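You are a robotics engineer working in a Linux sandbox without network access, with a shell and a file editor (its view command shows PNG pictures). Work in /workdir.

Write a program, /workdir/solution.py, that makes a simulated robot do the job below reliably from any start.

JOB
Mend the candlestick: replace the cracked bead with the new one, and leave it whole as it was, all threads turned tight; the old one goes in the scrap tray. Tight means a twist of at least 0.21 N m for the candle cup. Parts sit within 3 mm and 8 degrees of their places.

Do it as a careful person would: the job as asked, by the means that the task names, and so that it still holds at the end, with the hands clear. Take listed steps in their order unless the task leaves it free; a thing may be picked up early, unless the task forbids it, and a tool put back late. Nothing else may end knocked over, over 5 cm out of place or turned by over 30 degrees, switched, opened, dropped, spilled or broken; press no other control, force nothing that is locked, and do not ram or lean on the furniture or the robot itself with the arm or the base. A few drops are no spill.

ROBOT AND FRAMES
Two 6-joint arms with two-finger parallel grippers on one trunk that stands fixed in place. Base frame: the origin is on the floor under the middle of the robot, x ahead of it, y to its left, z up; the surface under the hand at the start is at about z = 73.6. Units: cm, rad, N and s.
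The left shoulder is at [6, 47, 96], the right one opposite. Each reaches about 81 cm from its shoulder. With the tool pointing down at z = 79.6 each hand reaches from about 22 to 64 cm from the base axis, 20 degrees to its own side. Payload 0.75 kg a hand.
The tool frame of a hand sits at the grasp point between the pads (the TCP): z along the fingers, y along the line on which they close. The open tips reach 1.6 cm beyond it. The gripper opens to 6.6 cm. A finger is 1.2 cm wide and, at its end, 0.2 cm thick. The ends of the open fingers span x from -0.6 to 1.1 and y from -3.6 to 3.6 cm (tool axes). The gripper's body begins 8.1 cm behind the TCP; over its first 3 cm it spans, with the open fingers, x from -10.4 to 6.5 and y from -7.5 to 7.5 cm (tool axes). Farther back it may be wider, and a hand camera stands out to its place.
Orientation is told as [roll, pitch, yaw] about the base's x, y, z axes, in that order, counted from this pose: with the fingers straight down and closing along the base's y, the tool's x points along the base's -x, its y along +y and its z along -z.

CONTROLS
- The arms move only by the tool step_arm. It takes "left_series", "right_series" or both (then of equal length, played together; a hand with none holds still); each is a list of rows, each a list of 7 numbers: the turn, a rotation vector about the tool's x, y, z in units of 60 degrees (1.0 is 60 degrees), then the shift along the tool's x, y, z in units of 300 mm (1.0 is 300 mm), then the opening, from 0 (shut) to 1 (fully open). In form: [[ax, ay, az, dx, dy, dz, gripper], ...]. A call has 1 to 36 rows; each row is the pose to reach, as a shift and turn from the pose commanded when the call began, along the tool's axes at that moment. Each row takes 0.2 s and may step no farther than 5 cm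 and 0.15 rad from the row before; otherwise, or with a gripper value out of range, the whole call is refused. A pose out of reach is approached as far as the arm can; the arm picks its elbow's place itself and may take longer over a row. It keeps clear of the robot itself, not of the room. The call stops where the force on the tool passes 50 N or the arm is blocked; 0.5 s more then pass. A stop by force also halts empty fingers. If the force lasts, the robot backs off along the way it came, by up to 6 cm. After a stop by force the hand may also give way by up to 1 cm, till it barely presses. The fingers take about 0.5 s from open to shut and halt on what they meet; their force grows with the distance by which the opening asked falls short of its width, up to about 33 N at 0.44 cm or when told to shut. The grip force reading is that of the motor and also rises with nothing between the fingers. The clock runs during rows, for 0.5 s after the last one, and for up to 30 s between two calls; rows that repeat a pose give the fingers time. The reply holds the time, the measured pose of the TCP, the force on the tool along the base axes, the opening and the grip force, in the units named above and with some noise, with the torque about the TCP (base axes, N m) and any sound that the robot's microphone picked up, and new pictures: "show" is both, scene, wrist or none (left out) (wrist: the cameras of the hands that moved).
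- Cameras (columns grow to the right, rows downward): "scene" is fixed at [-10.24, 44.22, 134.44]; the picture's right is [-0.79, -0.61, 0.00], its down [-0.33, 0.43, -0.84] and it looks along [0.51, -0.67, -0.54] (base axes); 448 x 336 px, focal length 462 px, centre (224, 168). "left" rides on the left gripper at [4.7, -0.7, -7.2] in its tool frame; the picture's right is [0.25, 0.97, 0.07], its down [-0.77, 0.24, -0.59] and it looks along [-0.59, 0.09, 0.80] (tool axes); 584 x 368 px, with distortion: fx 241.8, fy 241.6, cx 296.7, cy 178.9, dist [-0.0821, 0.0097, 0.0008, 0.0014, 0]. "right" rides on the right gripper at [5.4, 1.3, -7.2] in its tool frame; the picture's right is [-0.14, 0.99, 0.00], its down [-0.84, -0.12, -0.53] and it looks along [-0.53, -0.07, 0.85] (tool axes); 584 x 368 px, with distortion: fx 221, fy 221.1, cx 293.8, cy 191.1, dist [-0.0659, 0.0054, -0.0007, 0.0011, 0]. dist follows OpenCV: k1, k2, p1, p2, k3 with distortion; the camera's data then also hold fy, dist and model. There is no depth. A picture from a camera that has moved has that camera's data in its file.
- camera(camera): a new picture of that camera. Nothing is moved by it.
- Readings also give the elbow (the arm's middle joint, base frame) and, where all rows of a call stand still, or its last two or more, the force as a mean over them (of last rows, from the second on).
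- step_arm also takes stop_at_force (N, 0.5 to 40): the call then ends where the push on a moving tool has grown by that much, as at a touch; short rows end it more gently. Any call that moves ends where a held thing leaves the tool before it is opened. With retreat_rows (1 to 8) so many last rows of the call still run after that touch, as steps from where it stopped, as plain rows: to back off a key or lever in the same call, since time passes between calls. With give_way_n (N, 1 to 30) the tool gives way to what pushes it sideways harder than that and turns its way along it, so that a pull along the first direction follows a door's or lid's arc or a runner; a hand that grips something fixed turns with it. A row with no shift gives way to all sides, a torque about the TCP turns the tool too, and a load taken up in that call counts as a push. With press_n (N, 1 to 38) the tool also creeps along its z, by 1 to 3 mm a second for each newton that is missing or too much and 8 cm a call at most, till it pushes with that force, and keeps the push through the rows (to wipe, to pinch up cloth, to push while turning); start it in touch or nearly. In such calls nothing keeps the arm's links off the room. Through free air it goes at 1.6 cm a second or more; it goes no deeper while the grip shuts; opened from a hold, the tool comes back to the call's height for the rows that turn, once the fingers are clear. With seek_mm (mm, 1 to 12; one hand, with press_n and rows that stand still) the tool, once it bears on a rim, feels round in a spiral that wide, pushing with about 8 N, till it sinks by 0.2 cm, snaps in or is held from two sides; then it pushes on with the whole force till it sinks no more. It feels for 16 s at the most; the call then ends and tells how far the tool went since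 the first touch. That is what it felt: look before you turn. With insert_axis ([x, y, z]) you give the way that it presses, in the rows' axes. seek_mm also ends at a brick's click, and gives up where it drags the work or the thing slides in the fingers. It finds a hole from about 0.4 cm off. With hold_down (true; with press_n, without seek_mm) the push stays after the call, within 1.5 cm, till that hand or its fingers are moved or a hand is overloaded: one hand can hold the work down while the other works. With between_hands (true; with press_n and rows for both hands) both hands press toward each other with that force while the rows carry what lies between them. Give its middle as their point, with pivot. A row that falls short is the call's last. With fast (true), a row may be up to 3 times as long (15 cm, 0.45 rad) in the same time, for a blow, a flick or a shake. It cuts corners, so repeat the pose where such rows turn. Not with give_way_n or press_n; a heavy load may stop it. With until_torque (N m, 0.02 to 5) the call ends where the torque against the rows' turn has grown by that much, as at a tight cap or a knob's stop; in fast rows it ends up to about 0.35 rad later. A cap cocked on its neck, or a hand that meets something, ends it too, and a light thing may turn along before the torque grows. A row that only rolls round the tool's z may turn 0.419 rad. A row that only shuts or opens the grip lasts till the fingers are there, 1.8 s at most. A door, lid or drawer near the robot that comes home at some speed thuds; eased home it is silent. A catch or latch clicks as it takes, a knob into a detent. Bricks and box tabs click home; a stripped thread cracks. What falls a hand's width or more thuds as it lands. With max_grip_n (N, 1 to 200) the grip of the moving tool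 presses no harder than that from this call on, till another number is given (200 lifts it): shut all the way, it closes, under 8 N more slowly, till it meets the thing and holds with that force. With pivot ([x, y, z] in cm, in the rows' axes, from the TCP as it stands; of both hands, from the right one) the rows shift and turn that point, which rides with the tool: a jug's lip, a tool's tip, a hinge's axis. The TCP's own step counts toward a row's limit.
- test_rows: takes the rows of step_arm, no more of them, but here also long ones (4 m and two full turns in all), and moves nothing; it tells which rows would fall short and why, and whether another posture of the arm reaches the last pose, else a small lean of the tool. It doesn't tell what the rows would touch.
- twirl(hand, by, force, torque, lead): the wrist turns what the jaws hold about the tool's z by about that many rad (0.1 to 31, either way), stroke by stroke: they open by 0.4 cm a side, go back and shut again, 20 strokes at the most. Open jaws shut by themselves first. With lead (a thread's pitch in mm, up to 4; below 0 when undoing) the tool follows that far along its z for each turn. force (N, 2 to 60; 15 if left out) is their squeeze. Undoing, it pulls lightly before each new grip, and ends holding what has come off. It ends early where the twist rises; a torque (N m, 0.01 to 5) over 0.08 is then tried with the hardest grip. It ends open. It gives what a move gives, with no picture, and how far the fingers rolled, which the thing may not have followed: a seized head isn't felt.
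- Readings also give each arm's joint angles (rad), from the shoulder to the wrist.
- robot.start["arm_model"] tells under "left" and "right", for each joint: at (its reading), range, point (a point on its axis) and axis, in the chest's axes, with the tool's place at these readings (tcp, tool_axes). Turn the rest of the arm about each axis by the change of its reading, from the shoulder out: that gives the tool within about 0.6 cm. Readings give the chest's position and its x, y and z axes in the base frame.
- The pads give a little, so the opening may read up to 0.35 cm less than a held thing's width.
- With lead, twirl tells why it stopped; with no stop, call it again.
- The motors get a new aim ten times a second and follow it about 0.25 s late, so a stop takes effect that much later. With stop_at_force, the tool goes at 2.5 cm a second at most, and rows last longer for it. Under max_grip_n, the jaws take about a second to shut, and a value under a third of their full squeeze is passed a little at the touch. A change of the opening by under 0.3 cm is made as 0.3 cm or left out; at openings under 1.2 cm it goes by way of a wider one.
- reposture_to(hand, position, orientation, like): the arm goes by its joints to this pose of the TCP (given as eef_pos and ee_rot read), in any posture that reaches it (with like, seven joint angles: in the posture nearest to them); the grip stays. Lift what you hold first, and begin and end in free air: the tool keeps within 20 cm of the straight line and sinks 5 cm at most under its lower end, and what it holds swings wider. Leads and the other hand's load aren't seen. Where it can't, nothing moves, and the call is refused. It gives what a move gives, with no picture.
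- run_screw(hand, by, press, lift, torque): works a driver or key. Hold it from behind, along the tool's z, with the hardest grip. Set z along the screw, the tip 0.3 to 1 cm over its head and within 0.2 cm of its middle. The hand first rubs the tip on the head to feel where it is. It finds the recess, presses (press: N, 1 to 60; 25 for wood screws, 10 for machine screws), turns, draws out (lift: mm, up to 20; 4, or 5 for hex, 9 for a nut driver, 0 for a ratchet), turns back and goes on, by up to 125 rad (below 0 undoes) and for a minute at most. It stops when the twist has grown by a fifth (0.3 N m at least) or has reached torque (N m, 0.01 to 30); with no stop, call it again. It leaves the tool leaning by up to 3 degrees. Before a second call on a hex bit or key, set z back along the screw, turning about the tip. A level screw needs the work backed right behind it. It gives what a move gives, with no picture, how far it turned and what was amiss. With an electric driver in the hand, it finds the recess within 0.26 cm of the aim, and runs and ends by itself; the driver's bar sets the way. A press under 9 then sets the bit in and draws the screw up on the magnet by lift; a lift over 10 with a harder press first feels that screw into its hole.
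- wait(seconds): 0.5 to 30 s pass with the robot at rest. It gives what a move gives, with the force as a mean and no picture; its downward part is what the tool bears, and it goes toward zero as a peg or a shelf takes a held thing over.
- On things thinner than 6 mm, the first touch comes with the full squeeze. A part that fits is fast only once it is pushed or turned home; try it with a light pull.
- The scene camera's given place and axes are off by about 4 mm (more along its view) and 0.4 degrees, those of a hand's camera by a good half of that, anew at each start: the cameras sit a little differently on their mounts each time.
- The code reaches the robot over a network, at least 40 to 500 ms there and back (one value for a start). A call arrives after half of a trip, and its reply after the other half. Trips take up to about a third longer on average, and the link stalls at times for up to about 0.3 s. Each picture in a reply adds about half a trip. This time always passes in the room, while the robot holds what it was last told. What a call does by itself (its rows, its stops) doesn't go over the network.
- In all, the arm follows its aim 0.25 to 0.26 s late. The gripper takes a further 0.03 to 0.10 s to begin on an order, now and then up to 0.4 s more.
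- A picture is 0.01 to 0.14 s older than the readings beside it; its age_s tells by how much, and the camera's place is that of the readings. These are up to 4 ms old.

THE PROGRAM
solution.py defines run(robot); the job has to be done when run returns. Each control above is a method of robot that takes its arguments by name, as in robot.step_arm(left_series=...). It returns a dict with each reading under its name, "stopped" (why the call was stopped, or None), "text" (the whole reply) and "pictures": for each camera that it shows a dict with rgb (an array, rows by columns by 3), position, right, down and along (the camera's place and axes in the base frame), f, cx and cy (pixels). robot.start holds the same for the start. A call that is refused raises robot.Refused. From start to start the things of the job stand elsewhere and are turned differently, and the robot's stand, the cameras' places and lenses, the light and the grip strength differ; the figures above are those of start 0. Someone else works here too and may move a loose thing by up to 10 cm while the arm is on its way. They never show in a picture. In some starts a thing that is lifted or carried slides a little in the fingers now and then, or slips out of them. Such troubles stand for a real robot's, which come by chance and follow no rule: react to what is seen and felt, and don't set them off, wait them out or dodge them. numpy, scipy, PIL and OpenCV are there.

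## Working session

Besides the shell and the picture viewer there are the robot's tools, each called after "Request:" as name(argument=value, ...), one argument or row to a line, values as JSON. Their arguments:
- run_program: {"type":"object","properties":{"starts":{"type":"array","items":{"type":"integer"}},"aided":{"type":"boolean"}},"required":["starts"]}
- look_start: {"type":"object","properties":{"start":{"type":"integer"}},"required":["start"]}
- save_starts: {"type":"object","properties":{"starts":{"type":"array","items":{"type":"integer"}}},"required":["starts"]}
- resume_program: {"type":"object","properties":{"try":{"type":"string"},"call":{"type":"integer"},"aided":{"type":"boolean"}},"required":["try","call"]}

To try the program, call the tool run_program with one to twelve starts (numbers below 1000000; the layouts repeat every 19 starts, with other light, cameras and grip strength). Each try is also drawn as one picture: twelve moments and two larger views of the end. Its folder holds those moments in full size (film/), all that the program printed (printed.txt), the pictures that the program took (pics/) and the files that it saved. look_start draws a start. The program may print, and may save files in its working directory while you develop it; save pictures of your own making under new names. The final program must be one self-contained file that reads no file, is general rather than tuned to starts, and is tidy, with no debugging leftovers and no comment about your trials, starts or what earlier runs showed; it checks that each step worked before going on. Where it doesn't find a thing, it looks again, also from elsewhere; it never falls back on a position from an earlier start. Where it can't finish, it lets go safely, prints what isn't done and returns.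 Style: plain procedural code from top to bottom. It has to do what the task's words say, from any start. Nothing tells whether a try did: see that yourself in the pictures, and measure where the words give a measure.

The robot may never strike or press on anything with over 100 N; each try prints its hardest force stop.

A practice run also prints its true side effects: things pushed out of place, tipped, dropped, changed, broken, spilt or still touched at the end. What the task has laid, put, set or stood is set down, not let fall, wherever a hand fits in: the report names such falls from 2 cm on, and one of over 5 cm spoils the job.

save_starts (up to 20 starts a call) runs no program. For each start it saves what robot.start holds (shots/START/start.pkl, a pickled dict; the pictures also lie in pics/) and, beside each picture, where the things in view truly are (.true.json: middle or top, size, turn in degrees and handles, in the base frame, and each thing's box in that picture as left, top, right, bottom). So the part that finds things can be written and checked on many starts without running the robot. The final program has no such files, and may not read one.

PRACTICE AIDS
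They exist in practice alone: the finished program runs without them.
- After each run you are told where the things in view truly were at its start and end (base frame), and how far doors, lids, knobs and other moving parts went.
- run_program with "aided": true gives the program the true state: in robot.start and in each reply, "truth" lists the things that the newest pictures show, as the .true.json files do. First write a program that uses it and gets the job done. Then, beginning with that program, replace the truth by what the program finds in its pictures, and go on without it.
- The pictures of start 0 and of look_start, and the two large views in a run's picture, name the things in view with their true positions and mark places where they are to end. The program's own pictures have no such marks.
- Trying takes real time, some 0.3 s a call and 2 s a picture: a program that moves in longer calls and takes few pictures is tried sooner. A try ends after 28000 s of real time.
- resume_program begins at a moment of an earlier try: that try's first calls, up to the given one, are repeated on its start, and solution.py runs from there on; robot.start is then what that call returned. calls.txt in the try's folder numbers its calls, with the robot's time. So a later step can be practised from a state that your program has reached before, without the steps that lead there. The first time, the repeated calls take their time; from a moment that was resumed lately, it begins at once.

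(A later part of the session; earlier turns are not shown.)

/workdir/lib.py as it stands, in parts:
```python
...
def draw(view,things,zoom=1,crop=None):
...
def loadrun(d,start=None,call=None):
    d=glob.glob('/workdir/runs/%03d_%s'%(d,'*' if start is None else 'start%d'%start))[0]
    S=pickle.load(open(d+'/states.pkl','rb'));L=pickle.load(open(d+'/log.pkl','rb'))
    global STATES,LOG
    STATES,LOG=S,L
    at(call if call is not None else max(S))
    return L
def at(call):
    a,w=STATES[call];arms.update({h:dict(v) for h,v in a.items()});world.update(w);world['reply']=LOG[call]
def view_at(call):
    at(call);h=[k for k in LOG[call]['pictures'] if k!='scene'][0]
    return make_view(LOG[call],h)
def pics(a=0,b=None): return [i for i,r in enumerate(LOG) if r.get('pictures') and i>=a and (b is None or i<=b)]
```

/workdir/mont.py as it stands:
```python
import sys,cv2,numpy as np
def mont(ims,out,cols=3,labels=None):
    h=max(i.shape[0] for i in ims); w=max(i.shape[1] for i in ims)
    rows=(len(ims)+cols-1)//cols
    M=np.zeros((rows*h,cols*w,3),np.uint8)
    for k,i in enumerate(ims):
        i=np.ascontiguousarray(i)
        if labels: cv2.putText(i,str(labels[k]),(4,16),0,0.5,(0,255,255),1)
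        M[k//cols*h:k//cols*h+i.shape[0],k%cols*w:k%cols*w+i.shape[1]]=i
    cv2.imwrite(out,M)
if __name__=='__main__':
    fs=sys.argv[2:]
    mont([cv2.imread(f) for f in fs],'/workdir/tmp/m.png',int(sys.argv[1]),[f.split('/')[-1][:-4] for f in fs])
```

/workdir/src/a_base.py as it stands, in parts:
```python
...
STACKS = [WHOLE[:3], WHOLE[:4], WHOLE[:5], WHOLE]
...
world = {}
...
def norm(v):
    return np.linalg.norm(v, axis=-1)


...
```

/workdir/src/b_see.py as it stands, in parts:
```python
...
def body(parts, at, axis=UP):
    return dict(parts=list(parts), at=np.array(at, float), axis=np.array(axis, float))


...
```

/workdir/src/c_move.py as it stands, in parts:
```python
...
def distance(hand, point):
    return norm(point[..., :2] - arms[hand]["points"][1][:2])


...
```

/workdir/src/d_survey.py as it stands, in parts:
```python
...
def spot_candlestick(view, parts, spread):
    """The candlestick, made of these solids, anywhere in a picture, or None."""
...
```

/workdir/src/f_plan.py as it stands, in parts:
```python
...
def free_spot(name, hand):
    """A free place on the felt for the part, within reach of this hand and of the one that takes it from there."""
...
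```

Request:
run_program(
  starts=[27,29,22,20,34,36,28,23,31,33],
  aided=true,
)

```text
start 27: the program ran to its end; ended at 582 s after 259 calls; force stops 0; side effects: stick cracked is still touched; picture: runs/018_start27/film.png
truly, at the start (base frame, cm): candlestick foot middle [42.0, -0.8, 81.2], turned -69.0 degrees; brass spacer middle [42.0, -0.8, 77.8], turned -69.0 degrees; large blue bead middle [42.0, -0.8, 79.6], turned -69.0 degrees; new bead middle [36.7, 8.3, 75.9], turned -37.0 degrees; large blue bead middle [42.0, -0.8, 85.6], turned -69.0 degrees; candle cup middle [42.0, -0.8, 88.9], turned -69.0 degrees; cracked bead middle [42.0, -0.8, 82.6], turned -69.0 degrees; scrap tray top [57.6, 4.6, 74.7], turned -61.0 degrees; label middle [28.0, 24.3, 78.5], turned -45.0 degrees; label feeder middle [32.4, 28.7, 78.4], turned -45.0 degrees; mailer right inner wall middle [18.0, 23.1, 73.6], turned to -0.0 degrees (shut 90.0, open 0.0); mailer right wall top middle [16.1, 25.2, 73.6], turned to -0.0 degrees (shut 90.0, open 0.0); repair board middle [49.7, -1.5, 73.9], turned -40.0 degrees; mailer right outer wall middle [14.1, 27.4, 73.6], turned to -0.0 degrees (shut 90.0, open 0.0); mailer right back ear middle [19.2, 33.1, 73.6], turned to 0.0 degrees (shut 90.0, open 0.0); mailer right lid wing middle [24.6, 39.1, 73.6], turned to 0.0 degrees (shut 90.0, open 0.0)
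truly, at the end (base frame, cm): candlestick foot middle [40.0, -3.1, 81.2], turned -2.0 degrees; brass spacer middle [40.0, -3.1, 77.8], turned -2.0 degrees; large blue bead middle [40.0, -3.1, 79.6], turned -2.0 degrees; new bead middle [36.7, 8.5, 75.9], turned -37.0 degrees; large blue bead middle [30.0, 4.6, 75.7], turned -19.0 degrees; candle cup middle [49.9, -12.0, 76.3], turned -41.0 degrees; cracked bead middle [39.8, -3.6, 102.9], turned -4.0 degrees; scrap tray top [57.6, 4.8, 74.7], turned -61.0 degrees; label feeder middle [32.4, 28.7, 78.4], turned -45.0 degrees; repair board middle [49.6, -1.3, 73.9], turned -40.0 degrees; label middle [28.0, 24.3, 78.5], turned -45.0 degrees; mailer right lid wing middle [24.6, 39.1, 73.6], turned to 0.0 degrees (shut 90.0, open 0.0); mailer tuck flap middle [23.3, 51.2, 73.6], turned to -0.0 degrees (shut 90.0, open 0.0); mailer leaflet middle [32.4, 69.2, 86.7], turned -45.0 degrees; scrap tray middle [57.6, 4.8, 75.6], turned -61.0 degrees; mailer lid middle [17.9, 46.2, 73.6], turned to -0.0 degrees (shut 90.0, open 0.0)
truly, parts that move: mailer right inner wall turns from 90 (shut) to 0 (open) degrees: -0 at the start, -0 to -0 on the way, -0 at the end; mailer right wall top turns from 90 (shut) to 0 (open) degrees: -0 at the start, -0 to -0 on the way, -0 at the end; mailer right outer wall turns from 90 (shut) to 0 (open) degrees: -0 at the start, -0 to -0 on the way, -0 at the end; mailer right back ear turns from 90 (shut) to 0 (open) degrees: 0 at the start, 0 to 0 on the way, 0 at the end; mailer right lid wing turns from 90 (shut) to 0 (open) degrees: 0 at the start, 0 to 0 on the way, 0 at the end; mailer tuck flap turns from 90 (shut) to 0 (open) degrees: -0 at the start, -0 to -0 on the way, -0 at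 the end; mailer lid turns from 90 (shut) to 0 (open) degrees: -0 at the start, -0 to -0 on the way, -0 at the end
Trying to put the cracked bead in the tray: there is no room to put the cracked bead down.
Trying to put the cracked bead in the tray: there is no room to put the cracked bead down.
Trying to put the cracked bead in the tray: there is no room to put the cracked bead down.
Trying to put the cracked bead in the tray: there is no room to put the cracked bead down.
Trying to put the cracked bead in the tray: there is no room to put the cracked bead down.
Trying to put the cracked bead in the tray: there is no room to put the cracked bead down.
Trying to get the hands clear: there is no room to put the cracked bead down.
Trying to get the hands clear: there is no room to put the cracked bead down.
Trying to get the hands clear: there is no room to put the cracked bead down.
Trying to get the hands clear: there is no room to put the cracked bead down.
Trying to get the hands clear: there is no room to put the cracked bead down.
Trying to get the hands clear: there is no room to put the cracked bead down.
Not done: put the cracked bead in the tray, thread the new bead, thread the blue bead, screw the cup on tight.
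real 526 cpu 9

start 29: the program ran to its end; ended at 985 s after 484 calls; force stops 0; side effects: none; picture: runs/018_start29/film.png
truly, at the start (base frame, cm): candlestick foot middle [37.2, -12.5, 81.7], turned -118.0 degrees; brass spacer middle [37.2, -12.5, 78.3], turned -118.0 degrees; large blue bead middle [37.2, -12.5, 80.2], turned -118.0 degrees; new bead middle [33.2, 5.0, 76.5], turned -84.0 degrees; large blue bead middle [37.2, -12.5, 86.1], turned -118.0 degrees; candle cup middle [37.2, -12.5, 89.4], turned -118.0 degrees; cracked bead middle [37.2, -12.5, 83.1], turned -118.0 degrees; scrap tray top [25.1, 10.8, 75.3], turned 177.0 degrees; label middle [34.0, 20.8, 79.1], turned -85.0 degrees; scrap tray middle [25.1, 10.8, 76.3], turned 177.0 degrees; label feeder middle [40.1, 21.4, 79.0], turned -85.0 degrees; repair board middle [34.4, -11.4, 74.5], turned -83.0 degrees; mailer right inner wall middle [37.9, 31.5, 74.2], turned to -0.0 degrees (shut 90.0, open 0.0); mailer right front ear middle [27.8, 32.0, 74.2], turned to -0.0 degrees (shut 90.0, open 0.0); mailer right wall top middle [36.1, 33.8, 74.2], turned to -0.0 degrees (shut 90.0, open 0.0); mailer right outer wall middle [34.3, 36.1, 74.2], turned to -0.0 degrees (shut 90.0, open 0.0)
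truly, at the end (base frame, cm): candlestick foot middle [37.2, -12.3, 81.7], turned -127.0 degrees; brass spacer middle [37.2, -12.3, 78.3], turned -127.0 degrees; large blue bead middle [37.2, -12.3, 80.2], turned -127.0 degrees; new bead middle [37.2, -12.3, 83.1], turned -135.0 degrees; large blue bead middle [37.2, -12.3, 86.1], turned -128.0 degrees; candle cup middle [37.2, -12.3, 89.4], turned -18.0 degrees; cracked bead middle [25.2, 11.0, 76.9], turned -64.0 degrees; scrap tray top [25.2, 10.8, 75.3], turned 177.0 degrees; mailer right outer wall middle [34.3, 36.1, 74.2], turned to -0.0 degrees (shut 90.0, open 0.0); mailer right wall top middle [36.1, 33.8, 74.2], turned to -0.0 degrees (shut 90.0, open 0.0); mailer right inner wall middle [37.9, 31.5, 74.2], turned to -0.0 degrees (shut 90.0, open 0.0); label middle [34.0, 20.8, 79.1], turned -85.0 degrees; mailer right front ear middle [27.8, 32.0, 74.2], turned to -0.0 degrees (shut 90.0, open 0.0); label feeder middle [40.1, 21.4, 79.0], turned -85.0 degrees; repair board middle [34.4, -11.4, 74.5], turned -83.0 degrees; candlestick leaflet middle [64.5, -14.9, 87.3], turned -71.0 degrees
truly, parts that move: mailer right inner wall turns from 90 (shut) to 0 (open) degrees: -0 at the start, -0 to -0 on the way, -0 at the end; mailer right front ear turns from 90 (shut) to 0 (open) degrees: -0 at the start, -0 to -0 on the way, -0 at the end; mailer right wall top turns from 90 (shut) to 0 (open) degrees: -0 at the start, -0 to -0 on the way, -0 at the end; mailer right outer wall turns from 90 (shut) to 0 (open) degrees: -0 at the start, -0 to -0 on the way, -0 at the end; mailer back wall turns from 90 (shut) to 0 (open) degrees: -0 at the start, -0 to -0 on the way, -0 at the end; mailer right back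 ear turns from 90 (shut) to 0 (open) degrees: 0 at the start, 0 to 0 on the way, 0 at the end; mailer right lid wing turns from 90 (shut) to 0 (open) degrees: 0 at the start, 0 to 0 on the way, 0 at the end; mailer lid turns from 90 (shut) to 0 (open) degrees: -0 at the start, -0 to -0 on the way, -0 at the end
The candlestick is mended.
real 869 cpu 15

start 22: the program ran to its end; ended at 1100 s after 508 calls; force stops 0; side effects: none; picture: runs/018_start22/film.png
truly, at the start (base frame, cm): candlestick foot middle [38.5, -13.0, 80.7], turned -88.0 degrees; brass spacer middle [38.5, -13.0, 77.5], turned -88.0 degrees; large blue bead middle [38.5, -13.0, 79.3], turned -88.0 degrees; new bead middle [34.7, 4.0, 75.8], turned -70.0 degrees; large blue bead middle [38.5, -13.0, 84.9], turned -88.0 degrees; candle cup middle [38.5, -13.0, 88.0], turned -88.0 degrees; cracked bead middle [38.5, -13.0, 82.1], turned -88.0 degrees; scrap tray top [51.6, -7.0, 74.7], turned 49.0 degrees; repair board middle [40.1, -9.4, 73.9], turned -83.0 degrees; label middle [42.1, 23.6, 78.5], turned -87.0 degrees; scrap tray middle [51.6, -7.0, 75.6], turned 49.0 degrees; label feeder middle [48.3, 23.9, 78.4], turned -87.0 degrees; mailer right inner wall middle [32.3, 34.0, 73.6], turned to -0.0 degrees (shut 90.0, open 0.0); mailer right wall top middle [33.6, 36.5, 73.6], turned to -0.0 degrees (shut 90.0, open 0.0); mailer right lid wing middle [49.6, 33.4, 73.6], turned to 0.0 degrees (shut 90.0, open 0.0); mailer right back ear middle [42.1, 36.3, 73.6], turned to 0.0 degrees (shut 90.0, open 0.0)
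truly, at the end (base frame, cm): candlestick foot middle [38.8, -12.7, 80.7], turned -101.0 degrees; brass spacer middle [38.8, -12.7, 77.5], turned -101.0 degrees; large blue bead middle [38.8, -12.7, 79.3], turned -101.0 degrees; new bead middle [38.8, -12.7, 82.1], turned -129.0 degrees; large blue bead middle [38.8, -12.7, 84.8], turned -105.0 degrees; candle cup middle [38.8, -12.7, 88.0], turned 54.0 degrees; cracked bead middle [51.7, -7.0, 76.2], turned -122.0 degrees; scrap tray top [51.7, -6.9, 74.7], turned 49.0 degrees; label middle [42.1, 23.6, 78.5], turned -87.0 degrees; label feeder middle [48.3, 23.9, 78.4], turned -87.0 degrees; repair board middle [40.2, -9.4, 73.9], turned -83.0 degrees
truly, parts that move: mailer right inner wall turns from 90 (shut) to 0 (open) degrees: -0 at the start, -0 to -0 on the way, -0 at the end; mailer right wall top turns from 90 (shut) to 0 (open) degrees: -0 at the start, -0 to -0 on the way, -0 at the end; mailer right lid wing turns from 90 (shut) to 0 (open) degrees: 0 at the start, 0 to 0 on the way, 0 at the end; mailer right back ear turns from 90 (shut) to 0 (open) degrees: 0 at the start, 0 to 0 on the way, 0 at the end; mailer right outer wall turns from 90 (shut) to 0 (open) degrees: -0 at the start, -0 to -0 on the way, -0 at the end; mailer right front ear turns from 90 (shut) to 0 (open) degrees: -0 at the start, -0 to -0 on the way, -0 at the end; mailer front wall turns from 90 (shut) to 0 (open) degrees: 0 at the start, 0 to 0 on the way, 0 at the end; mailer lid turns from 90 (shut) to 0 (open) degrees: -0 at the start, -0 to -0 on the way, -0 at the end
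The candlestick is mended.
real 1068 cpu 16

start 20: the program ran to its end; ended at 1626 s after 567 calls; force stops 0; side effects: none; picture: runs/018_start20/film.png
truly, at the start (base frame, cm): candlestick foot middle [40.7, 12.3, 81.9], turned -68.0 degrees; brass spacer middle [40.7, 12.3, 78.5], turned -68.0 degrees; large blue bead middle [40.7, 12.3, 80.4], turned -68.0 degrees; new bead middle [33.5, 22.7, 76.6], turned -58.0 degrees; large blue bead middle [40.7, 12.3, 86.3], turned -68.0 degrees; candle cup middle [40.7, 12.3, 89.7], turned -68.0 degrees; cracked bead middle [40.7, 12.3, 83.3], turned -68.0 degrees; scrap tray top [54.7, -0.9, 75.4], turned 131.0 degrees; label middle [25.3, 32.7, 79.3], turned -49.0 degrees; label feeder middle [30.0, 36.8, 79.1], turned -49.0 degrees; repair board middle [42.3, 8.7, 74.6], turned -49.0 degrees; scrap tray middle [54.7, -0.9, 76.2], turned 131.0 degrees; mailer tuck flap middle [19.5, 45.3, 74.3], turned to -0.0 degrees (shut 90.0, open 0.0); candlestick leaflet middle [73.9, 20.3, 87.5], turned -59.0 degrees
truly, at the end (base frame, cm): candlestick foot middle [40.9, 12.1, 81.9], turned -66.0 degrees; brass spacer middle [40.9, 12.1, 78.5], turned -66.0 degrees; large blue bead middle [40.8, 12.1, 80.4], turned -66.0 degrees; new bead middle [33.5, 22.6, 76.6], turned -58.0 degrees; large blue bead middle [36.8, 1.3, 76.4], turned -108.0 degrees; candle cup middle [28.1, 13.8, 77.0], turned -71.0 degrees; cracked bead middle [40.8, 12.0, 83.3], turned -66.0 degrees; scrap tray top [54.7, -0.9, 75.4], turned 131.0 degrees; label feeder middle [30.0, 36.8, 79.1], turned -49.0 degrees; label middle [25.3, 32.7, 79.3], turned -49.0 degrees
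truly, parts that move: mailer tuck flap turns from 90 (shut) to 0 (open) degrees: -0 at the start, -0 to -0 on the way, -0 at the end; mailer lid turns from 90 (shut) to 0 (open) degrees: -0 at the start, -0 to -0 on the way, -0 at the end; mailer left lid wing turns from 90 (shut) to 0 (open) degrees: 0 at the start, 0 to 0 on the way, 0 at the end
Trying to put the cracked bead in the tray: the cracked bead isn't to be seen.
Trying to put the cracked bead in the tray: the cracked bead isn't to be seen.
Trying to put the cracked bead in the tray: the cracked bead isn't to be seen.
Trying to put the cracked bead in the tray: the cracked bead isn't to be seen.
Trying to put the cracked bead in the tray: the cracked bead isn't to be seen.
Trying to put the cracked bead in the tray: the cracked bead isn't to be seen.
Not done: put the cracked bead in the tray, thread the new bead, thread the blue bead, screw the cup on tight.
real 952 cpu 22

start 34: the program ran to its end; ended at 1021 s after 465 calls; force stops 0; side effects: none; picture: runs/018_start34/film.png
truly, at the start (base frame, cm): candlestick foot middle [38.8, -4.7, 80.7], turned -86.0 degrees; brass spacer middle [38.8, -4.7, 77.3], turned -86.0 degrees; large blue bead middle [38.8, -4.7, 79.2], turned -86.0 degrees; new bead middle [40.3, 6.6, 75.4], turned -78.0 degrees; large blue bead middle [38.8, -4.7, 85.1], turned -86.0 degrees; candle cup middle [38.8, -4.7, 88.5], turned -86.0 degrees; cracked bead middle [38.8, -4.7, 82.1], turned -86.0 degrees; scrap tray top [45.7, -17.1, 74.2], turned -101.0 degrees; label middle [39.1, 19.6, 78.0], turned -91.0 degrees; label feeder middle [45.3, 19.5, 77.9], turned -91.0 degrees; scrap tray middle [45.7, -17.1, 75.2], turned -101.0 degrees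; repair board middle [41.9, -11.6, 73.4], turned -89.0 degrees
truly, at the end (base frame, cm): candlestick foot middle [38.8, -4.7, 80.7], turned -86.0 degrees; brass spacer middle [38.8, -4.7, 77.3], turned -86.0 degrees; large blue bead middle [38.7, -4.7, 79.2], turned -86.0 degrees; new bead middle [38.8, -4.8, 82.2], turned -156.0 degrees; large blue bead middle [38.8, -4.7, 85.1], turned -86.0 degrees; candle cup middle [33.1, -8.8, 75.3], turned -144.0 degrees; cracked bead middle [45.8, -17.0, 75.8], turned -131.0 degrees; scrap tray top [45.8, -17.1, 74.2], turned -101.0 degrees; label middle [39.1, 19.6, 78.0], turned -91.0 degrees; label feeder middle [45.3, 19.5, 77.9], turned -91.0 degrees; scrap tray middle [45.8, -17.1, 75.2], turned -101.0 degrees; mailer leaflet middle [74.6, 47.4, 86.3], turned -91.0 degrees; repair board middle [41.9, -11.6, 73.4], turned -89.0 degrees
truly, parts that move: mailer right front ear turns from 90 (shut) to 0 (open) degrees: -0 at the start, -0 to -0 on the way, -0 at the end; mailer right inner wall turns from 90 (shut) to 0 (open) degrees: -0 at the start, -0 to -0 on the way, -0 at the end; mailer right wall top turns from 90 (shut) to 0 (open) degrees: -0 at the start, -0 to -0 on the way, -0 at the end; mailer right outer wall turns from 90 (shut) to 0 (open) degrees: -0 at the start, -0 to -0 on the way, -0 at the end; mailer front wall turns from 90 (shut) to 0 (open) degrees: 0 at the start, 0 to 0 on the way, 0 at the end; mailer right back ear turns from 90 (shut) to 0 (open) degrees: 0 at the start, 0 to 0 on the way, 0 at the end; mailer back wall turns from 90 (shut) to 0 (open) degrees: -0 at the start, -0 to -0 on the way, -0 at the end; mailer right lid wing turns from 90 (shut) to 0 (open) degrees: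 0 at the start, 0 to 0 on the way, 0 at the end
Trying to unscrew the cup: the cup slipped out of the fingers.
Trying to screw the cup on tight: no hand gets at the cup.
Trying to screw the cup on tight: no hand gets at the cup.
Trying to screw the cup on tight: no hand gets at the cup.
Trying to screw the cup on tight: no hand gets at the cup.
Trying to screw the cup on tight: no hand gets at the cup.
Trying to screw the cup on tight: no hand gets at the cup.
Not done: screw the cup on tight.
real 738 cpu 23

start 36: the program ran to its end; ended at 1234 s after 540 calls; force stops 0; side effects: none; picture: runs/018_start36/film.png
truly, at the start (base frame, cm): candlestick foot middle [44.5, -7.1, 81.7], turned -118.0 degrees; brass spacer middle [44.5, -7.1, 78.6], turned -118.0 degrees; large blue bead middle [44.5, -7.1, 80.3], turned -118.0 degrees; new bead middle [42.3, 5.6, 76.8], turned -87.0 degrees; candle cup middle [44.5, -7.1, 89.0], turned -118.0 degrees; cracked bead middle [44.5, -7.1, 83.1], turned -118.0 degrees; scrap tray top [51.5, -22.4, 75.7], turned 15.0 degrees; label middle [40.5, 27.7, 79.6], turned -86.0 degrees; label feeder middle [46.7, 28.1, 79.4], turned -86.0 degrees; repair board middle [43.0, -9.4, 74.9], turned -76.0 degrees; scrap tray middle [51.5, -22.4, 76.7], turned 15.0 degrees; mailer right lid wing middle [42.2, 40.1, 74.6], turned to 0.0 degrees (shut 90.0, open 0.0)
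truly, at the end (base frame, cm): candlestick foot middle [45.1, -6.7, 81.7], turned -117.0 degrees; brass spacer middle [45.1, -6.7, 78.6], turned -117.0 degrees; large blue bead middle [45.1, -6.7, 80.3], turned -117.0 degrees; new bead middle [45.1, -6.7, 83.1], turned -15.0 degrees; large blue bead middle [45.1, -6.7, 85.9], turned 123.0 degrees; candle cup middle [45.1, -6.7, 89.0], turned 49.0 degrees; cracked bead middle [51.3, -22.3, 77.2], turned 137.0 degrees; scrap tray top [51.6, -22.2, 75.7], turned 15.0 degrees; label middle [40.5, 27.7, 79.6], turned -86.0 degrees; mailer right back ear middle [35.5, 44.5, 74.6], turned to 0.0 degrees (shut 90.0, open 0.0); mailer right lid wing middle [42.2, 40.1, 74.6], turned to 0.0 degrees (shut 90.0, open 0.0); mailer right outer wall middle [29.1, 48.8, 74.6], turned to -0.0 degrees (shut 90.0, open 0.0); mailer back wall middle [42.3, 52.6, 74.6], turned to -0.0 degrees (shut 90.0, open 0.0); mailer right inner wall middle [25.5, 44.3, 74.6], turned to -0.0 degrees (shut 90.0, open 0.0); label feeder middle [46.7, 28.1, 79.4], turned -86.0 degrees; mailer lid middle [48.3, 47.8, 74.6], turned to -0.0 degrees (shut 90.0, open 0.0)
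truly, parts that move: mailer right lid wing turns from 90 (shut) to 0 (open) degrees: 0 at the start, 0 to 0 on the way, 0 at the end; mailer right back ear turns from 90 (shut) to 0 (open) degrees: 0 at the start, 0 to 0 on the way, 0 at the end; mailer right inner wall turns from 90 (shut) to 0 (open) degrees: -0 at the start, -0 to -0 on the way, -0 at the end; mailer right wall top turns from 90 (shut) to 0 (open) degrees: -0 at the start, -0 to -0 on the way, -0 at the end; mailer tuck flap turns from 90 (shut) to 0 (open) degrees: -0 at the start, -0 to -0 on the way, -0 at the end; mailer right outer wall turns from 90 (shut) to 0 (open) degrees: -0 at the start, -0 to -0 on the way, -0 at the end; mailer back wall turns from 90 (shut) to 0 (open) degrees: -0 at the start, -0 to -0 on the way, -0 at the end; mailer lid turns from 90 (shut) to 0 (open) degrees: -0 at the start, -0 to -0 on the way, -0 at the end
Trying to thread the new bead: the candlestick isn't where it stood.
The candlestick is mended.
real 1085 cpu 17

start 28: the program ran to its end; ended at 1215 s after 558 calls; force stops 0; side effects: none; picture: runs/018_start28/film.png
truly, at the start (base frame, cm): candlestick foot middle [47.6, 8.5, 82.2], turned -27.0 degrees; brass spacer middle [47.6, 8.5, 78.9], turned -27.0 degrees; large blue bead middle [47.6, 8.5, 80.7], turned -27.0 degrees; new bead middle [40.1, 16.0, 77.2], turned -58.0 degrees; large blue bead middle [47.6, 8.5, 86.4], turned -27.0 degrees; candle cup middle [47.6, 8.5, 89.6], turned -27.0 degrees; cracked bead middle [47.6, 8.5, 83.6], turned -27.0 degrees; scrap tray top [52.1, -6.9, 76.0], turned 48.0 degrees; label middle [28.4, 29.8, 79.8], turned -50.0 degrees; label feeder middle [33.2, 33.8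, 79.7], turned -50.0 degrees; mailer right inner wall middle [26.1, 39.4, 74.9], turned to -0.0 degrees (shut 90.0, open 0.0); repair board middle [46.9, 3.1, 75.2], turned -54.0 degrees; mailer right wall top middle [23.6, 40.8, 74.9], turned to -0.0 degrees (shut 90.0, open 0.0); scrap tray middle [52.1, -6.9, 76.9], turned 48.0 degrees; mailer right outer wall middle [21.1, 42.3, 74.9], turned to -0.0 degrees (shut 90.0, open 0.0); mailer right back ear middle [24.3, 49.3, 74.9], turned to 0.0 degrees (shut 90.0, open 0.0)
truly, at the end (base frame, cm): candlestick foot middle [47.8, 8.3, 82.2], turned -27.0 degrees; brass spacer middle [47.7, 8.3, 78.9], turned -27.0 degrees; large blue bead middle [47.8, 8.2, 80.7], turned -26.0 degrees; new bead middle [47.8, 8.2, 83.5], turned -149.0 degrees; large blue bead middle [47.8, 8.3, 86.4], turned -28.0 degrees; candle cup middle [47.8, 8.3, 89.6], turned -180.0 degrees; cracked bead middle [52.4, -7.0, 77.6], turned 137.0 degrees; scrap tray top [52.3, -7.0, 76.0], turned 48.0 degrees; label feeder middle [33.2, 33.8, 79.7], turned -50.0 degrees; label middle [28.4, 29.8, 79.8], turned -50.0 degrees; mailer right inner wall middle [26.1, 39.4, 74.9], turned to -0.0 degrees (shut 90.0, open 0.0); mailer leaflet middle [37.1, 74.1, 88.1], turned -50.0 degrees
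truly, parts that move: mailer right inner wall turns from 90 (shut) to 0 (open) degrees: -0 at the start, -0 to -0 on the way, -0 at the end; mailer right wall top turns from 90 (shut) to 0 (open) degrees: -0 at the start, -0 to -0 on the way, -0 at the end; mailer right outer wall turns from 90 (shut) to 0 (open) degrees: -0 at the start, -0 to -0 on the way, -0 at the end; mailer right back ear turns from 90 (shut) to 0 (open) degrees: 0 at the start, 0 to 0 on the way, 0 at the end; mailer right lid wing turns from 90 (shut) to 0 (open) degrees: 0 at the start, 0 to 0 on the way, 0 at the end; mailer right front ear turns from 90 (shut) to 0 (open) degrees: -0 at the start, -0 to -0 on the way, -0 at the end; mailer back wall turns from 90 (shut) to 0 (open) degrees: -0 at the start, -0 to -0 on the way, -0 at the end
The candlestick is mended.
real 1013 cpu 18

start 23: the program ran to its end; ended at 1174 s after 568 calls; force stops 0; side effects: none; picture: runs/018_start23/film.png
truly, at the start (base frame, cm): candlestick foot middle [41.7, -1.6, 80.4], turned -61.0 degrees; brass spacer middle [41.7, -1.6, 77.2], turned -61.0 degrees; large blue bead middle [41.7, -1.6, 79.0], turned -61.0 degrees; new bead middle [43.9, 6.6, 75.4], turned -81.0 degrees; large blue bead middle [41.7, -1.6, 84.6], turned -61.0 degrees; candle cup middle [41.7, -1.6, 87.8], turned -61.0 degrees; cracked bead middle [41.7, -1.6, 81.8], turned -61.0 degrees; scrap tray top [48.4, -18.0, 74.3], turned -155.0 degrees; label middle [43.3, 22.8, 78.1], turned -88.0 degrees; scrap tray middle [48.4, -18.0, 75.1], turned -155.0 degrees; label feeder middle [49.5, 22.9, 78.0], turned -88.0 degrees; repair board middle [44.8, -7.4, 73.5], turned -93.0 degrees; mailer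 right front ear middle [40.3, 40.5, 73.2], turned to -0.0 degrees (shut 90.0, open 0.0); candlestick leaflet middle [71.6, -0.3, 86.3], turned -86.0 degrees; mailer right inner wall middle [50.3, 39.5, 73.2], turned to -0.0 degrees (shut 90.0, open 0.0)
truly, at the end (base frame, cm): candlestick foot middle [41.0, -3.2, 80.4], turned -51.0 degrees; brass spacer middle [41.0, -3.2, 77.2], turned -51.0 degrees; large blue bead middle [40.9, -3.3, 79.0], turned -51.0 degrees; new bead middle [41.0, -3.2, 81.8], turned -159.0 degrees; large blue bead middle [41.0, -3.3, 84.6], turned 127.0 degrees; candle cup middle [41.0, -3.2, 87.8], turned 72.0 degrees; cracked bead middle [48.3, -17.8, 75.8], turned -152.0 degrees; scrap tray top [48.4, -17.9, 74.3], turned -155.0 degrees; mailer right front ear middle [40.3, 40.5, 73.2], turned to -0.0 degrees (shut 90.0, open 0.0); mailer front wall middle [34.3, 49.2, 73.2], turned to 0.0 degrees (shut 90.0, open 0.0); mailer right outer wall middle [47.1, 44.2, 73.2], turned to -0.0 degrees (shut 90.0, open 0.0); mailer middle [40.6, 53.6, 73.2], turned -55.0 degrees; label middle [43.3, 22.8, 78.1], turned -88.0 degrees; mailer right inner wall middle [50.3, 39.5, 73.2], turned to -0.0 degrees (shut 90.0, open 0.0); mailer right back ear middle [52.9, 49.2, 73.2], turned to 0.0 degrees (shut 90.0, open 0.0); mailer left front ear middle [28.4, 57.9, 73.2], turned to -0.0 degrees (shut 90.0, open 0.0)
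truly, parts that move: mailer right front ear turns from 90 (shut) to 0 (open) degrees: -0 at the start, -0 to -0 on the way, -0 at the end; mailer right inner wall turns from 90 (shut) to 0 (open) degrees: -0 at the start, -0 to -0 on the way, -0 at the end; mailer right wall top turns from 90 (shut) to 0 (open) degrees: -0 at the start, -0 to -0 on the way, -0 at the end; mailer right outer wall turns from 90 (shut) to 0 (open) degrees: -0 at the start, -0 to -0 on the way, -0 at the end; mailer front wall turns from 90 (shut) to 0 (open) degrees: 0 at the start, 0 to 0 on the way, 0 at the end; mailer right back ear turns from 90 (shut) to 0 (open) degrees: 0 at the start, 0 to 0 on the way, 0 at the end; mailer back wall turns from 90 (shut) to 0 (open) degrees: -0 at the start, -0 to -0 on the way, -0 at the end; mailer left front ear turns from 90 (shut) to 0 (open) degrees: -0 at the start, -0 to -0 on the way, -0 at the end
Trying to thread the new bead: the new bead isn't where it lay.
The candlestick is mended.
real 952 cpu 18

start 31: the program ran to its end; ended at 1031 s after 510 calls; force stops 0; side effects: none; picture: runs/018_start31/film.png
truly, at the start (base frame, cm): candlestick foot middle [37.9, -8.4, 80.9], turned -120.0 degrees; brass spacer middle [37.9, -8.4, 77.7], turned -120.0 degrees; large blue bead middle [37.9, -8.4, 79.5], turned -120.0 degrees; new bead middle [36.2, 2.8, 75.9], turned -100.0 degrees; large blue bead middle [37.9, -8.4, 85.1], turned -120.0 degrees; candle cup middle [37.9, -8.4, 88.3], turned -120.0 degrees; cracked bead middle [37.9, -8.4, 82.3], turned -120.0 degrees; scrap tray top [37.6, -21.8, 74.8], turned -93.0 degrees; scrap tray middle [37.6, -21.8, 75.7], turned -93.0 degrees; label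 middle [35.3, 22.4, 78.6], turned -90.0 degrees; repair board middle [35.6, -11.0, 74.0], turned -86.0 degrees; label feeder middle [41.5, 22.4, 78.4], turned -90.0 degrees; candlestick leaflet middle [62.5, 0.6, 86.8], turned -92.0 degrees
truly, at the end (base frame, cm): candlestick foot middle [38.9, -5.9, 80.9], turned -124.0 degrees; brass spacer middle [38.9, -5.8, 77.7], turned -124.0 degrees; large blue bead middle [38.9, -5.9, 79.5], turned -124.0 degrees; new bead middle [38.8, -5.8, 82.3], turned -53.0 degrees; large blue bead middle [38.9, -5.9, 85.1], turned -124.0 degrees; candle cup middle [38.9, -5.9, 88.3], turned 124.0 degrees; cracked bead middle [38.0, -20.3, 76.3], turned -162.0 degrees; scrap tray top [38.0, -20.2, 74.8], turned -93.0 degrees; mailer right lid wing middle [36.0, 39.5, 73.6], turned to 0.0 degrees (shut 90.0, open 0.0); mailer lid middle [39.9, 48.4, 73.6], turned to -0.0 degrees (shut 90.0, open 0.0); mailer right back ear middle [28.4, 42.1, 73.6], turned to 0.0 degrees (shut 90.0, open 0.0); mailer tuck flap middle [46.6, 45.4, 73.6], turned to -0.0 degrees (shut 90.0, open 0.0); mailer back wall middle [32.9, 51.6, 73.6], turned to -0.0 degrees (shut 90.0, open 0.0); label middle [35.3, 22.4, 78.6], turned -90.0 degrees; label feeder middle [41.5, 22.4, 78.4], turned -90.0 degrees; mailer left lid wing middle [44.0, 57.2, 73.6], turned to 0.0 degrees (shut 90.0, open 0.0)
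truly, parts that move: mailer right lid wing turns from 90 (shut) to 0 (open) degrees: 0 at the start, 0 to 0 on the way, 0 at the end; mailer right inner wall turns from 90 (shut) to 0 (open) degrees: -0 at the start, -0 to -0 on the way, -0 at the end; mailer right back ear turns from 90 (shut) to 0 (open) degrees: 0 at the start, 0 to 0 on the way, 0 at the end; mailer lid turns from 90 (shut) to 0 (open) degrees: -0 at the start, -0 to -0 on the way, -0 at the end; mailer tuck flap turns from 90 (shut) to 0 (open) degrees: -0 at the start, -0 to -0 on the way, -0 at the end; mailer back wall turns from 90 (shut) to 0 (open) degrees: -0 at the start, -0 to -0 on the way, -0 at the end; mailer left lid wing turns from 90 (shut) to 0 (open) degrees: 0 at the start, 0 to 0 on the way, 0 at the end; mailer right wall top turns from 90 (shut) to 0 (open) degrees: -0 at the start, -0 to -0 on the way, -0 at the end
The candlestick is mended.
real 885 cpu 17

start 33: the program ran to its end; ended at 1140 s after 500 calls; force stops 0; side effects: none; picture: runs/018_start33/film.png
truly, at the start (base frame, cm): candlestick foot middle [37.9, -6.0, 81.4], turned -76.0 degrees; brass spacer middle [37.9, -6.0, 78.1], turned -76.0 degrees; large blue bead middle [37.9, -6.0, 79.9], turned -76.0 degrees; new bead middle [31.9, 5.4, 76.2], turned -78.0 degrees; large blue bead middle [37.9, -6.0, 85.8], turned -76.0 degrees; candle cup middle [37.9, -6.0, 89.1], turned -76.0 degrees; cracked bead middle [37.9, -6.0, 82.8], turned -76.0 degrees; scrap tray top [35.3, -19.1, 75.1], turned -160.0 degrees; label middle [35.5, 22.6, 78.9], turned -92.0 degrees; label feeder middle [41.7, 22.4, 78.8], turned -92.0 degrees; repair board middle [31.2, -10.3, 74.3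], turned -93.0 degrees; candlestick leaflet middle [60.6, -3.3, 87.1], turned -86.0 degrees; scrap tray middle [35.3, -19.1, 76.0], turned -160.0 degrees; mailer right lid wing middle [37.0, 32.9, 74.0], turned to 0.0 degrees (shut 90.0, open 0.0); mailer tuck flap middle [49.2, 32.4, 74.0], turned to -0.0 degrees (shut 90.0, open 0.0); mailer right back ear middle [31.8, 39.0, 74.0], turned to 0.0 degrees (shut 90.0, open 0.0)
truly, at the end (base frame, cm): candlestick foot middle [38.8, -5.5, 81.4], turned -80.0 degrees; brass spacer middle [38.8, -5.4, 78.1], turned -80.0 degrees; large blue bead middle [38.8, -5.4, 79.9], turned -80.0 degrees; new bead middle [38.8, -5.5, 82.8], turned -65.0 degrees; large blue bead middle [38.8, -5.4, 85.8], turned -80.0 degrees; candle cup middle [38.8, -5.5, 89.1], turned -146.0 degrees; cracked bead middle [35.5, -19.0, 76.6], turned 7.0 degrees; scrap tray top [35.4, -19.0, 75.1], turned -159.0 degrees; label middle [35.5, 22.6, 78.9], turned -92.0 degrees; mailer tuck flap middle [49.2, 32.4, 74.0], turned to -0.0 degrees (shut 90.0, open 0.0); label feeder middle [41.7, 22.4, 78.8], turned -92.0 degrees; scrap tray middle [35.4, -19.0, 76.0], turned -159.0 degrees; repair board middle [31.4, -10.2, 74.3], turned -93.0 degrees
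truly, parts that move: mailer right lid wing turns from 90 (shut) to 0 (open) degrees: 0 at the start, 0 to 0 on the way, 0 at the end; mailer tuck flap turns from 90 (shut) to 0 (open) degrees: -0 at the start, -0 to -0 on the way, -0 at the end; mailer right back ear turns from 90 (shut) to 0 (open) degrees: 0 at the start, 0 to 0 on the way, 0 at the end; mailer right inner wall turns from 90 (shut) to 0 (open) degrees: -0 at the start, -0 to -0 on the way, -0 at the end; mailer lid turns from 90 (shut) to 0 (open) degrees: -0 at the start, -0 to -0 on the way, -0 at the end; mailer back wall turns from 90 (shut) to 0 (open) degrees: -0 at the start, -0 to -0 on the way, -0 at the end; mailer left back ear turns from 90 (shut) to 0 (open) degrees: 0 at the start, 0 to 0 on the way, 0 at the end; mailer right outer wall turns from 90 (shut) to 0 (open) degrees: -0 at the start, -0 to -0 on the way, -0 at the end
The candlestick is mended.
real 1050 cpu 18
```

```bash
cd /workdir && grep -v lower runs/018_start20/notes.txt | sed -n 1,30p | cut -c1-170; echo; grep -v lower runs/018_start27/notes.txt | cut -c1-170 | head -28; echo; grep -v lower runs/018_start34/notes.txt | cut -c1-170 | sed -n '6,16p;44,54p'
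```

```text
23 calibrate  -> (0.91,0.92,0.92,0.93,0.84,0.88,0.84,0.92,0.86,0.91)
23 survey  -> None
30 find_tray () -> [54.6 -1.  77.8]
40 find_part (new bead) -> <[33.5  22.44 76.55]  m0.90>
43 find_stick () -> 3
43 draw_nearer () -> None
45 find_stick () -> 3
132 unscrew (left) -> None
139 lift_off (left,cup) -> None
151 set_down (left,[28.   13.6  77.08],R(az-87,lean1)) -> None
161 find_part (cup) -> <[28.07 13.63 76.97]  m0.91>
161 take_off (cup) -> None
164 find_stick () -> 2
182 lift_off (left,blue bead) -> None
194 set_down (left,[36.8   1.2  76.48],R(az-86,lean0)) -> None
203 find_part (blue bead) -> <[36.82  1.07 76.25]  m0.94>
203 take_off (blue bead) -> None
205 find_stick () -> 0
212 find_tray () -> [54.4 -1.2 77.8]
260 find_part FAILED the cracked bead isn't to be seen
260 scrap FAILED the cracked bead isn't to be seen
263 find_stick () -> 0
270 find_tray () -> [54.5 -1.1 77.8]
322 find_part FAILED the cracked bead isn't to be seen
322 scrap FAILED the cracked bead isn't to be seen
325 find_stick () -> 0
332 find_tray () -> [54.6 -1.2 77.8]
380 find_part FAILED the cracked bead isn't to be seen
380 scrap FAILED the cracked bead isn't to be seen
383 find_stick () -> 0

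23 calibrate  -> (0.92,0.94,0.97,0.95,0.89,0.95,0.88,0.93,0.88,0.88)
23 survey  -> None
30 find_tray () -> [57.75  4.74 76.88]
41 find_part (new bead) -> <[36.74  8.33 75.8 ]  m0.88>
45 find_stick () -> 3
71 find_stick () -> 3
71 draw_nearer () -> None
73 find_stick () -> 3
153 unscrew (right) -> None
158 lift_off (right,cup) -> None
170 set_down (right,[ 50.   -12.4   76.17],R(az38,lean0)) -> None
179 find_part (cup) -> <[ 50.05 -12.13  76.12]  m0.87>
179 take_off (cup) -> None
181 find_stick () -> 2
196 lift_off (right,blue bead) -> None
208 set_down (right,[30.    4.4  75.57],R(az35,lean-0)) -> None
219 find_part (blue bead) -> <[30.16  4.58 75.6 ]  m0.95>
219 take_off (blue bead) -> None
223 find_stick () -> 1
223 plan (left,cracked bead,[0. 0. 1.],([40.26 -3.05 82.54],[40.26 -3.05 90.52]),([57.75  4.74 76.28]),0.30) -> (12.47,left,R(az94,lean-30),R(az171,lean-30))
223 plan (right,cracked bead,[0. 0. 1.],([40.26 -3.05 82.54],[40.26 -3.05 90.52]),([57.75  4.74 76.28]),0.30) -> (inf,right,None,None)
225 find_stick () -> 1
248 lift_off (right,cracked bead) -> None
248 take_off FAILED there is no room to put the cracked bead down
248 scrap FAILED there is no room to put the cracked bead down

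41 draw_nearer () -> None
43 find_stick () -> 3
138 unscrew (right) -> None
145 lift_off (right,cup) -> None
146    ! heard: thud stopped in row 9 (right hand): the held thing left the tool; the commanded pose is now the measured one
146 set_down FAILED the cup slipped out of the fingers
146 take_off FAILED the cup slipped out of the fingers
151 find_stick () -> 2
160 find_part (cup) -> <[33.15 -8.4  75.21] [-0.6   0.8   0.01] m0.85>
160 take_off (cup) -> None
163 find_stick () -> 2
357 plan (right,blue bead,[-0. -0.  1.],([ 35.69 -17.19  75.04]),([38.89 -4.4  85.16],[38.89 -4.4  89.97]),5) -> (0.79,right,R(az15,lean-0),R(az52,lean-0))
374 pick_up (right,blue bead,R(az15,lean-0)) -> None
389 thread (right,R(az52,lean-0)) -> None
394 find_stick () -> 2
394 put_on (blue bead) -> None
396 find_stick () -> 2
413 find_part (cup) -> <[33.18 -8.4  75.08] [-0.56  0.81 -0.15] m0.82>
413 plan (right,cup,[-0.56  0.81 -0.15],([33.18 -8.4  75.08]),([38.97 -4.39 88.52],[38.97 -4.39 90.56]),5) -> (inf,right,None,None)
413 plan (left,cup,[-0.56  0.81 -0.15],([33.18 -8.4  75.08]),([ 33.6  -16.4   75.77]),0.50) -> (inf,left,None,None)
413 plan (right,cup,[-0.56  0.81 -0.15],([33.18 -8.4  75.08]),([ 34.8  -16.8   75.77]),0.50) -> (inf,right,None,None)
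413 put_on FAILED no hand gets at the cup
```

```bash
cd /workdir && cat > tmp/a.py <<'E'
from lib import *
ims=[]
L=loadrun(18,20);v=view_at(205)
for count in (3,2,1,0):
    f=spot_candlestick(v,STACKS[count],(3.0,.4,.003));print(count,f and (f['at'],f['match'],f['matches']))
    if count==1: g=f or body(STACKS[1],world['stick']['at'])
ims.append(draw(v,[g],3,(480,400)))
L=loadrun(18,34)
for c in pics(405,413)[-2:]:
    v=view_at(c);at(413);ims.append(draw(v,[world['loose']['cup']],2,(480,400)))
cv2.imwrite('tmp/m.png',np.hstack(ims))
L=loadrun(18,27,248);n='cracked bead';c=free_spot(n,'right');print(c,distance('right',c),distance('left',c),{k:v['at'] for k,v in world['loose'].items()},world['room'].min(0),world['room'].max(0))
L=loadrun(18,31);last=None
for i in pics():
    T={t['name']:t for t in L[i]['truth'] if 'centre' in t}
    if 'candlestick foot' in T and 'repair board' in T:
        p=np.r_[T['candlestick foot']['centre'][:2],T['repair board']['centre'][:2]]
        if last is None or norm(p-last)>.25: print(i,L[i].get('stack',[])[:4],p);last=p
E
python3 tmp/a.py
```

```text
3 (array([40.85, 11.96, 75.36]), np.float64(0.47540983606557374), array([0.97, 0.  , 0.89, 0.39, 0.  , 0.  , 0.  ]))
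2 (array([40.85, 11.96, 75.36]), np.float64(0.5918367346938775), array([0.97, 0.  , 0.89, 0.39, 0.  ]))
1 (array([40.86, 11.95, 75.34]), np.float64(0.7520661157024794), array([0.97, 0.  , 0.89, 0.37]))
0 (array([40.85, 11.98, 75.41]), np.float64(0.7835051546391752), array([0.97, 0.  , 0.48]))
[45.6   8.8  75.78] 68.43420562847209 55.00073181331317 {'new bead': array([36.74,  8.33, 75.8 ]), 'cup': array([ 50.05, -12.13,  76.12]), 'blue bead': array([30.16,  4.58, 75.6 ])} [ 30. -20.] [70.  16.8]
0 [] [ 37.9  -8.4  35.6 -11. ]
156 ['take_off', 'find_part', 'views_of', 'look_at'] [ 38.1  -8.2  35.6 -10.9]
281 ['put_on', 'fetch', 'pick_up', 'take_hold'] [38.4 -6.8 35.9 -9.6]
425 ['screw_on', 'tighten', 'grip_cup', 'wind'] [38.6 -6.4 36.  -9.5]
458 ['screw_on', 'tighten', 'grip_cup', 'wind'] [38.9 -6.1 36.  -9.5]
```

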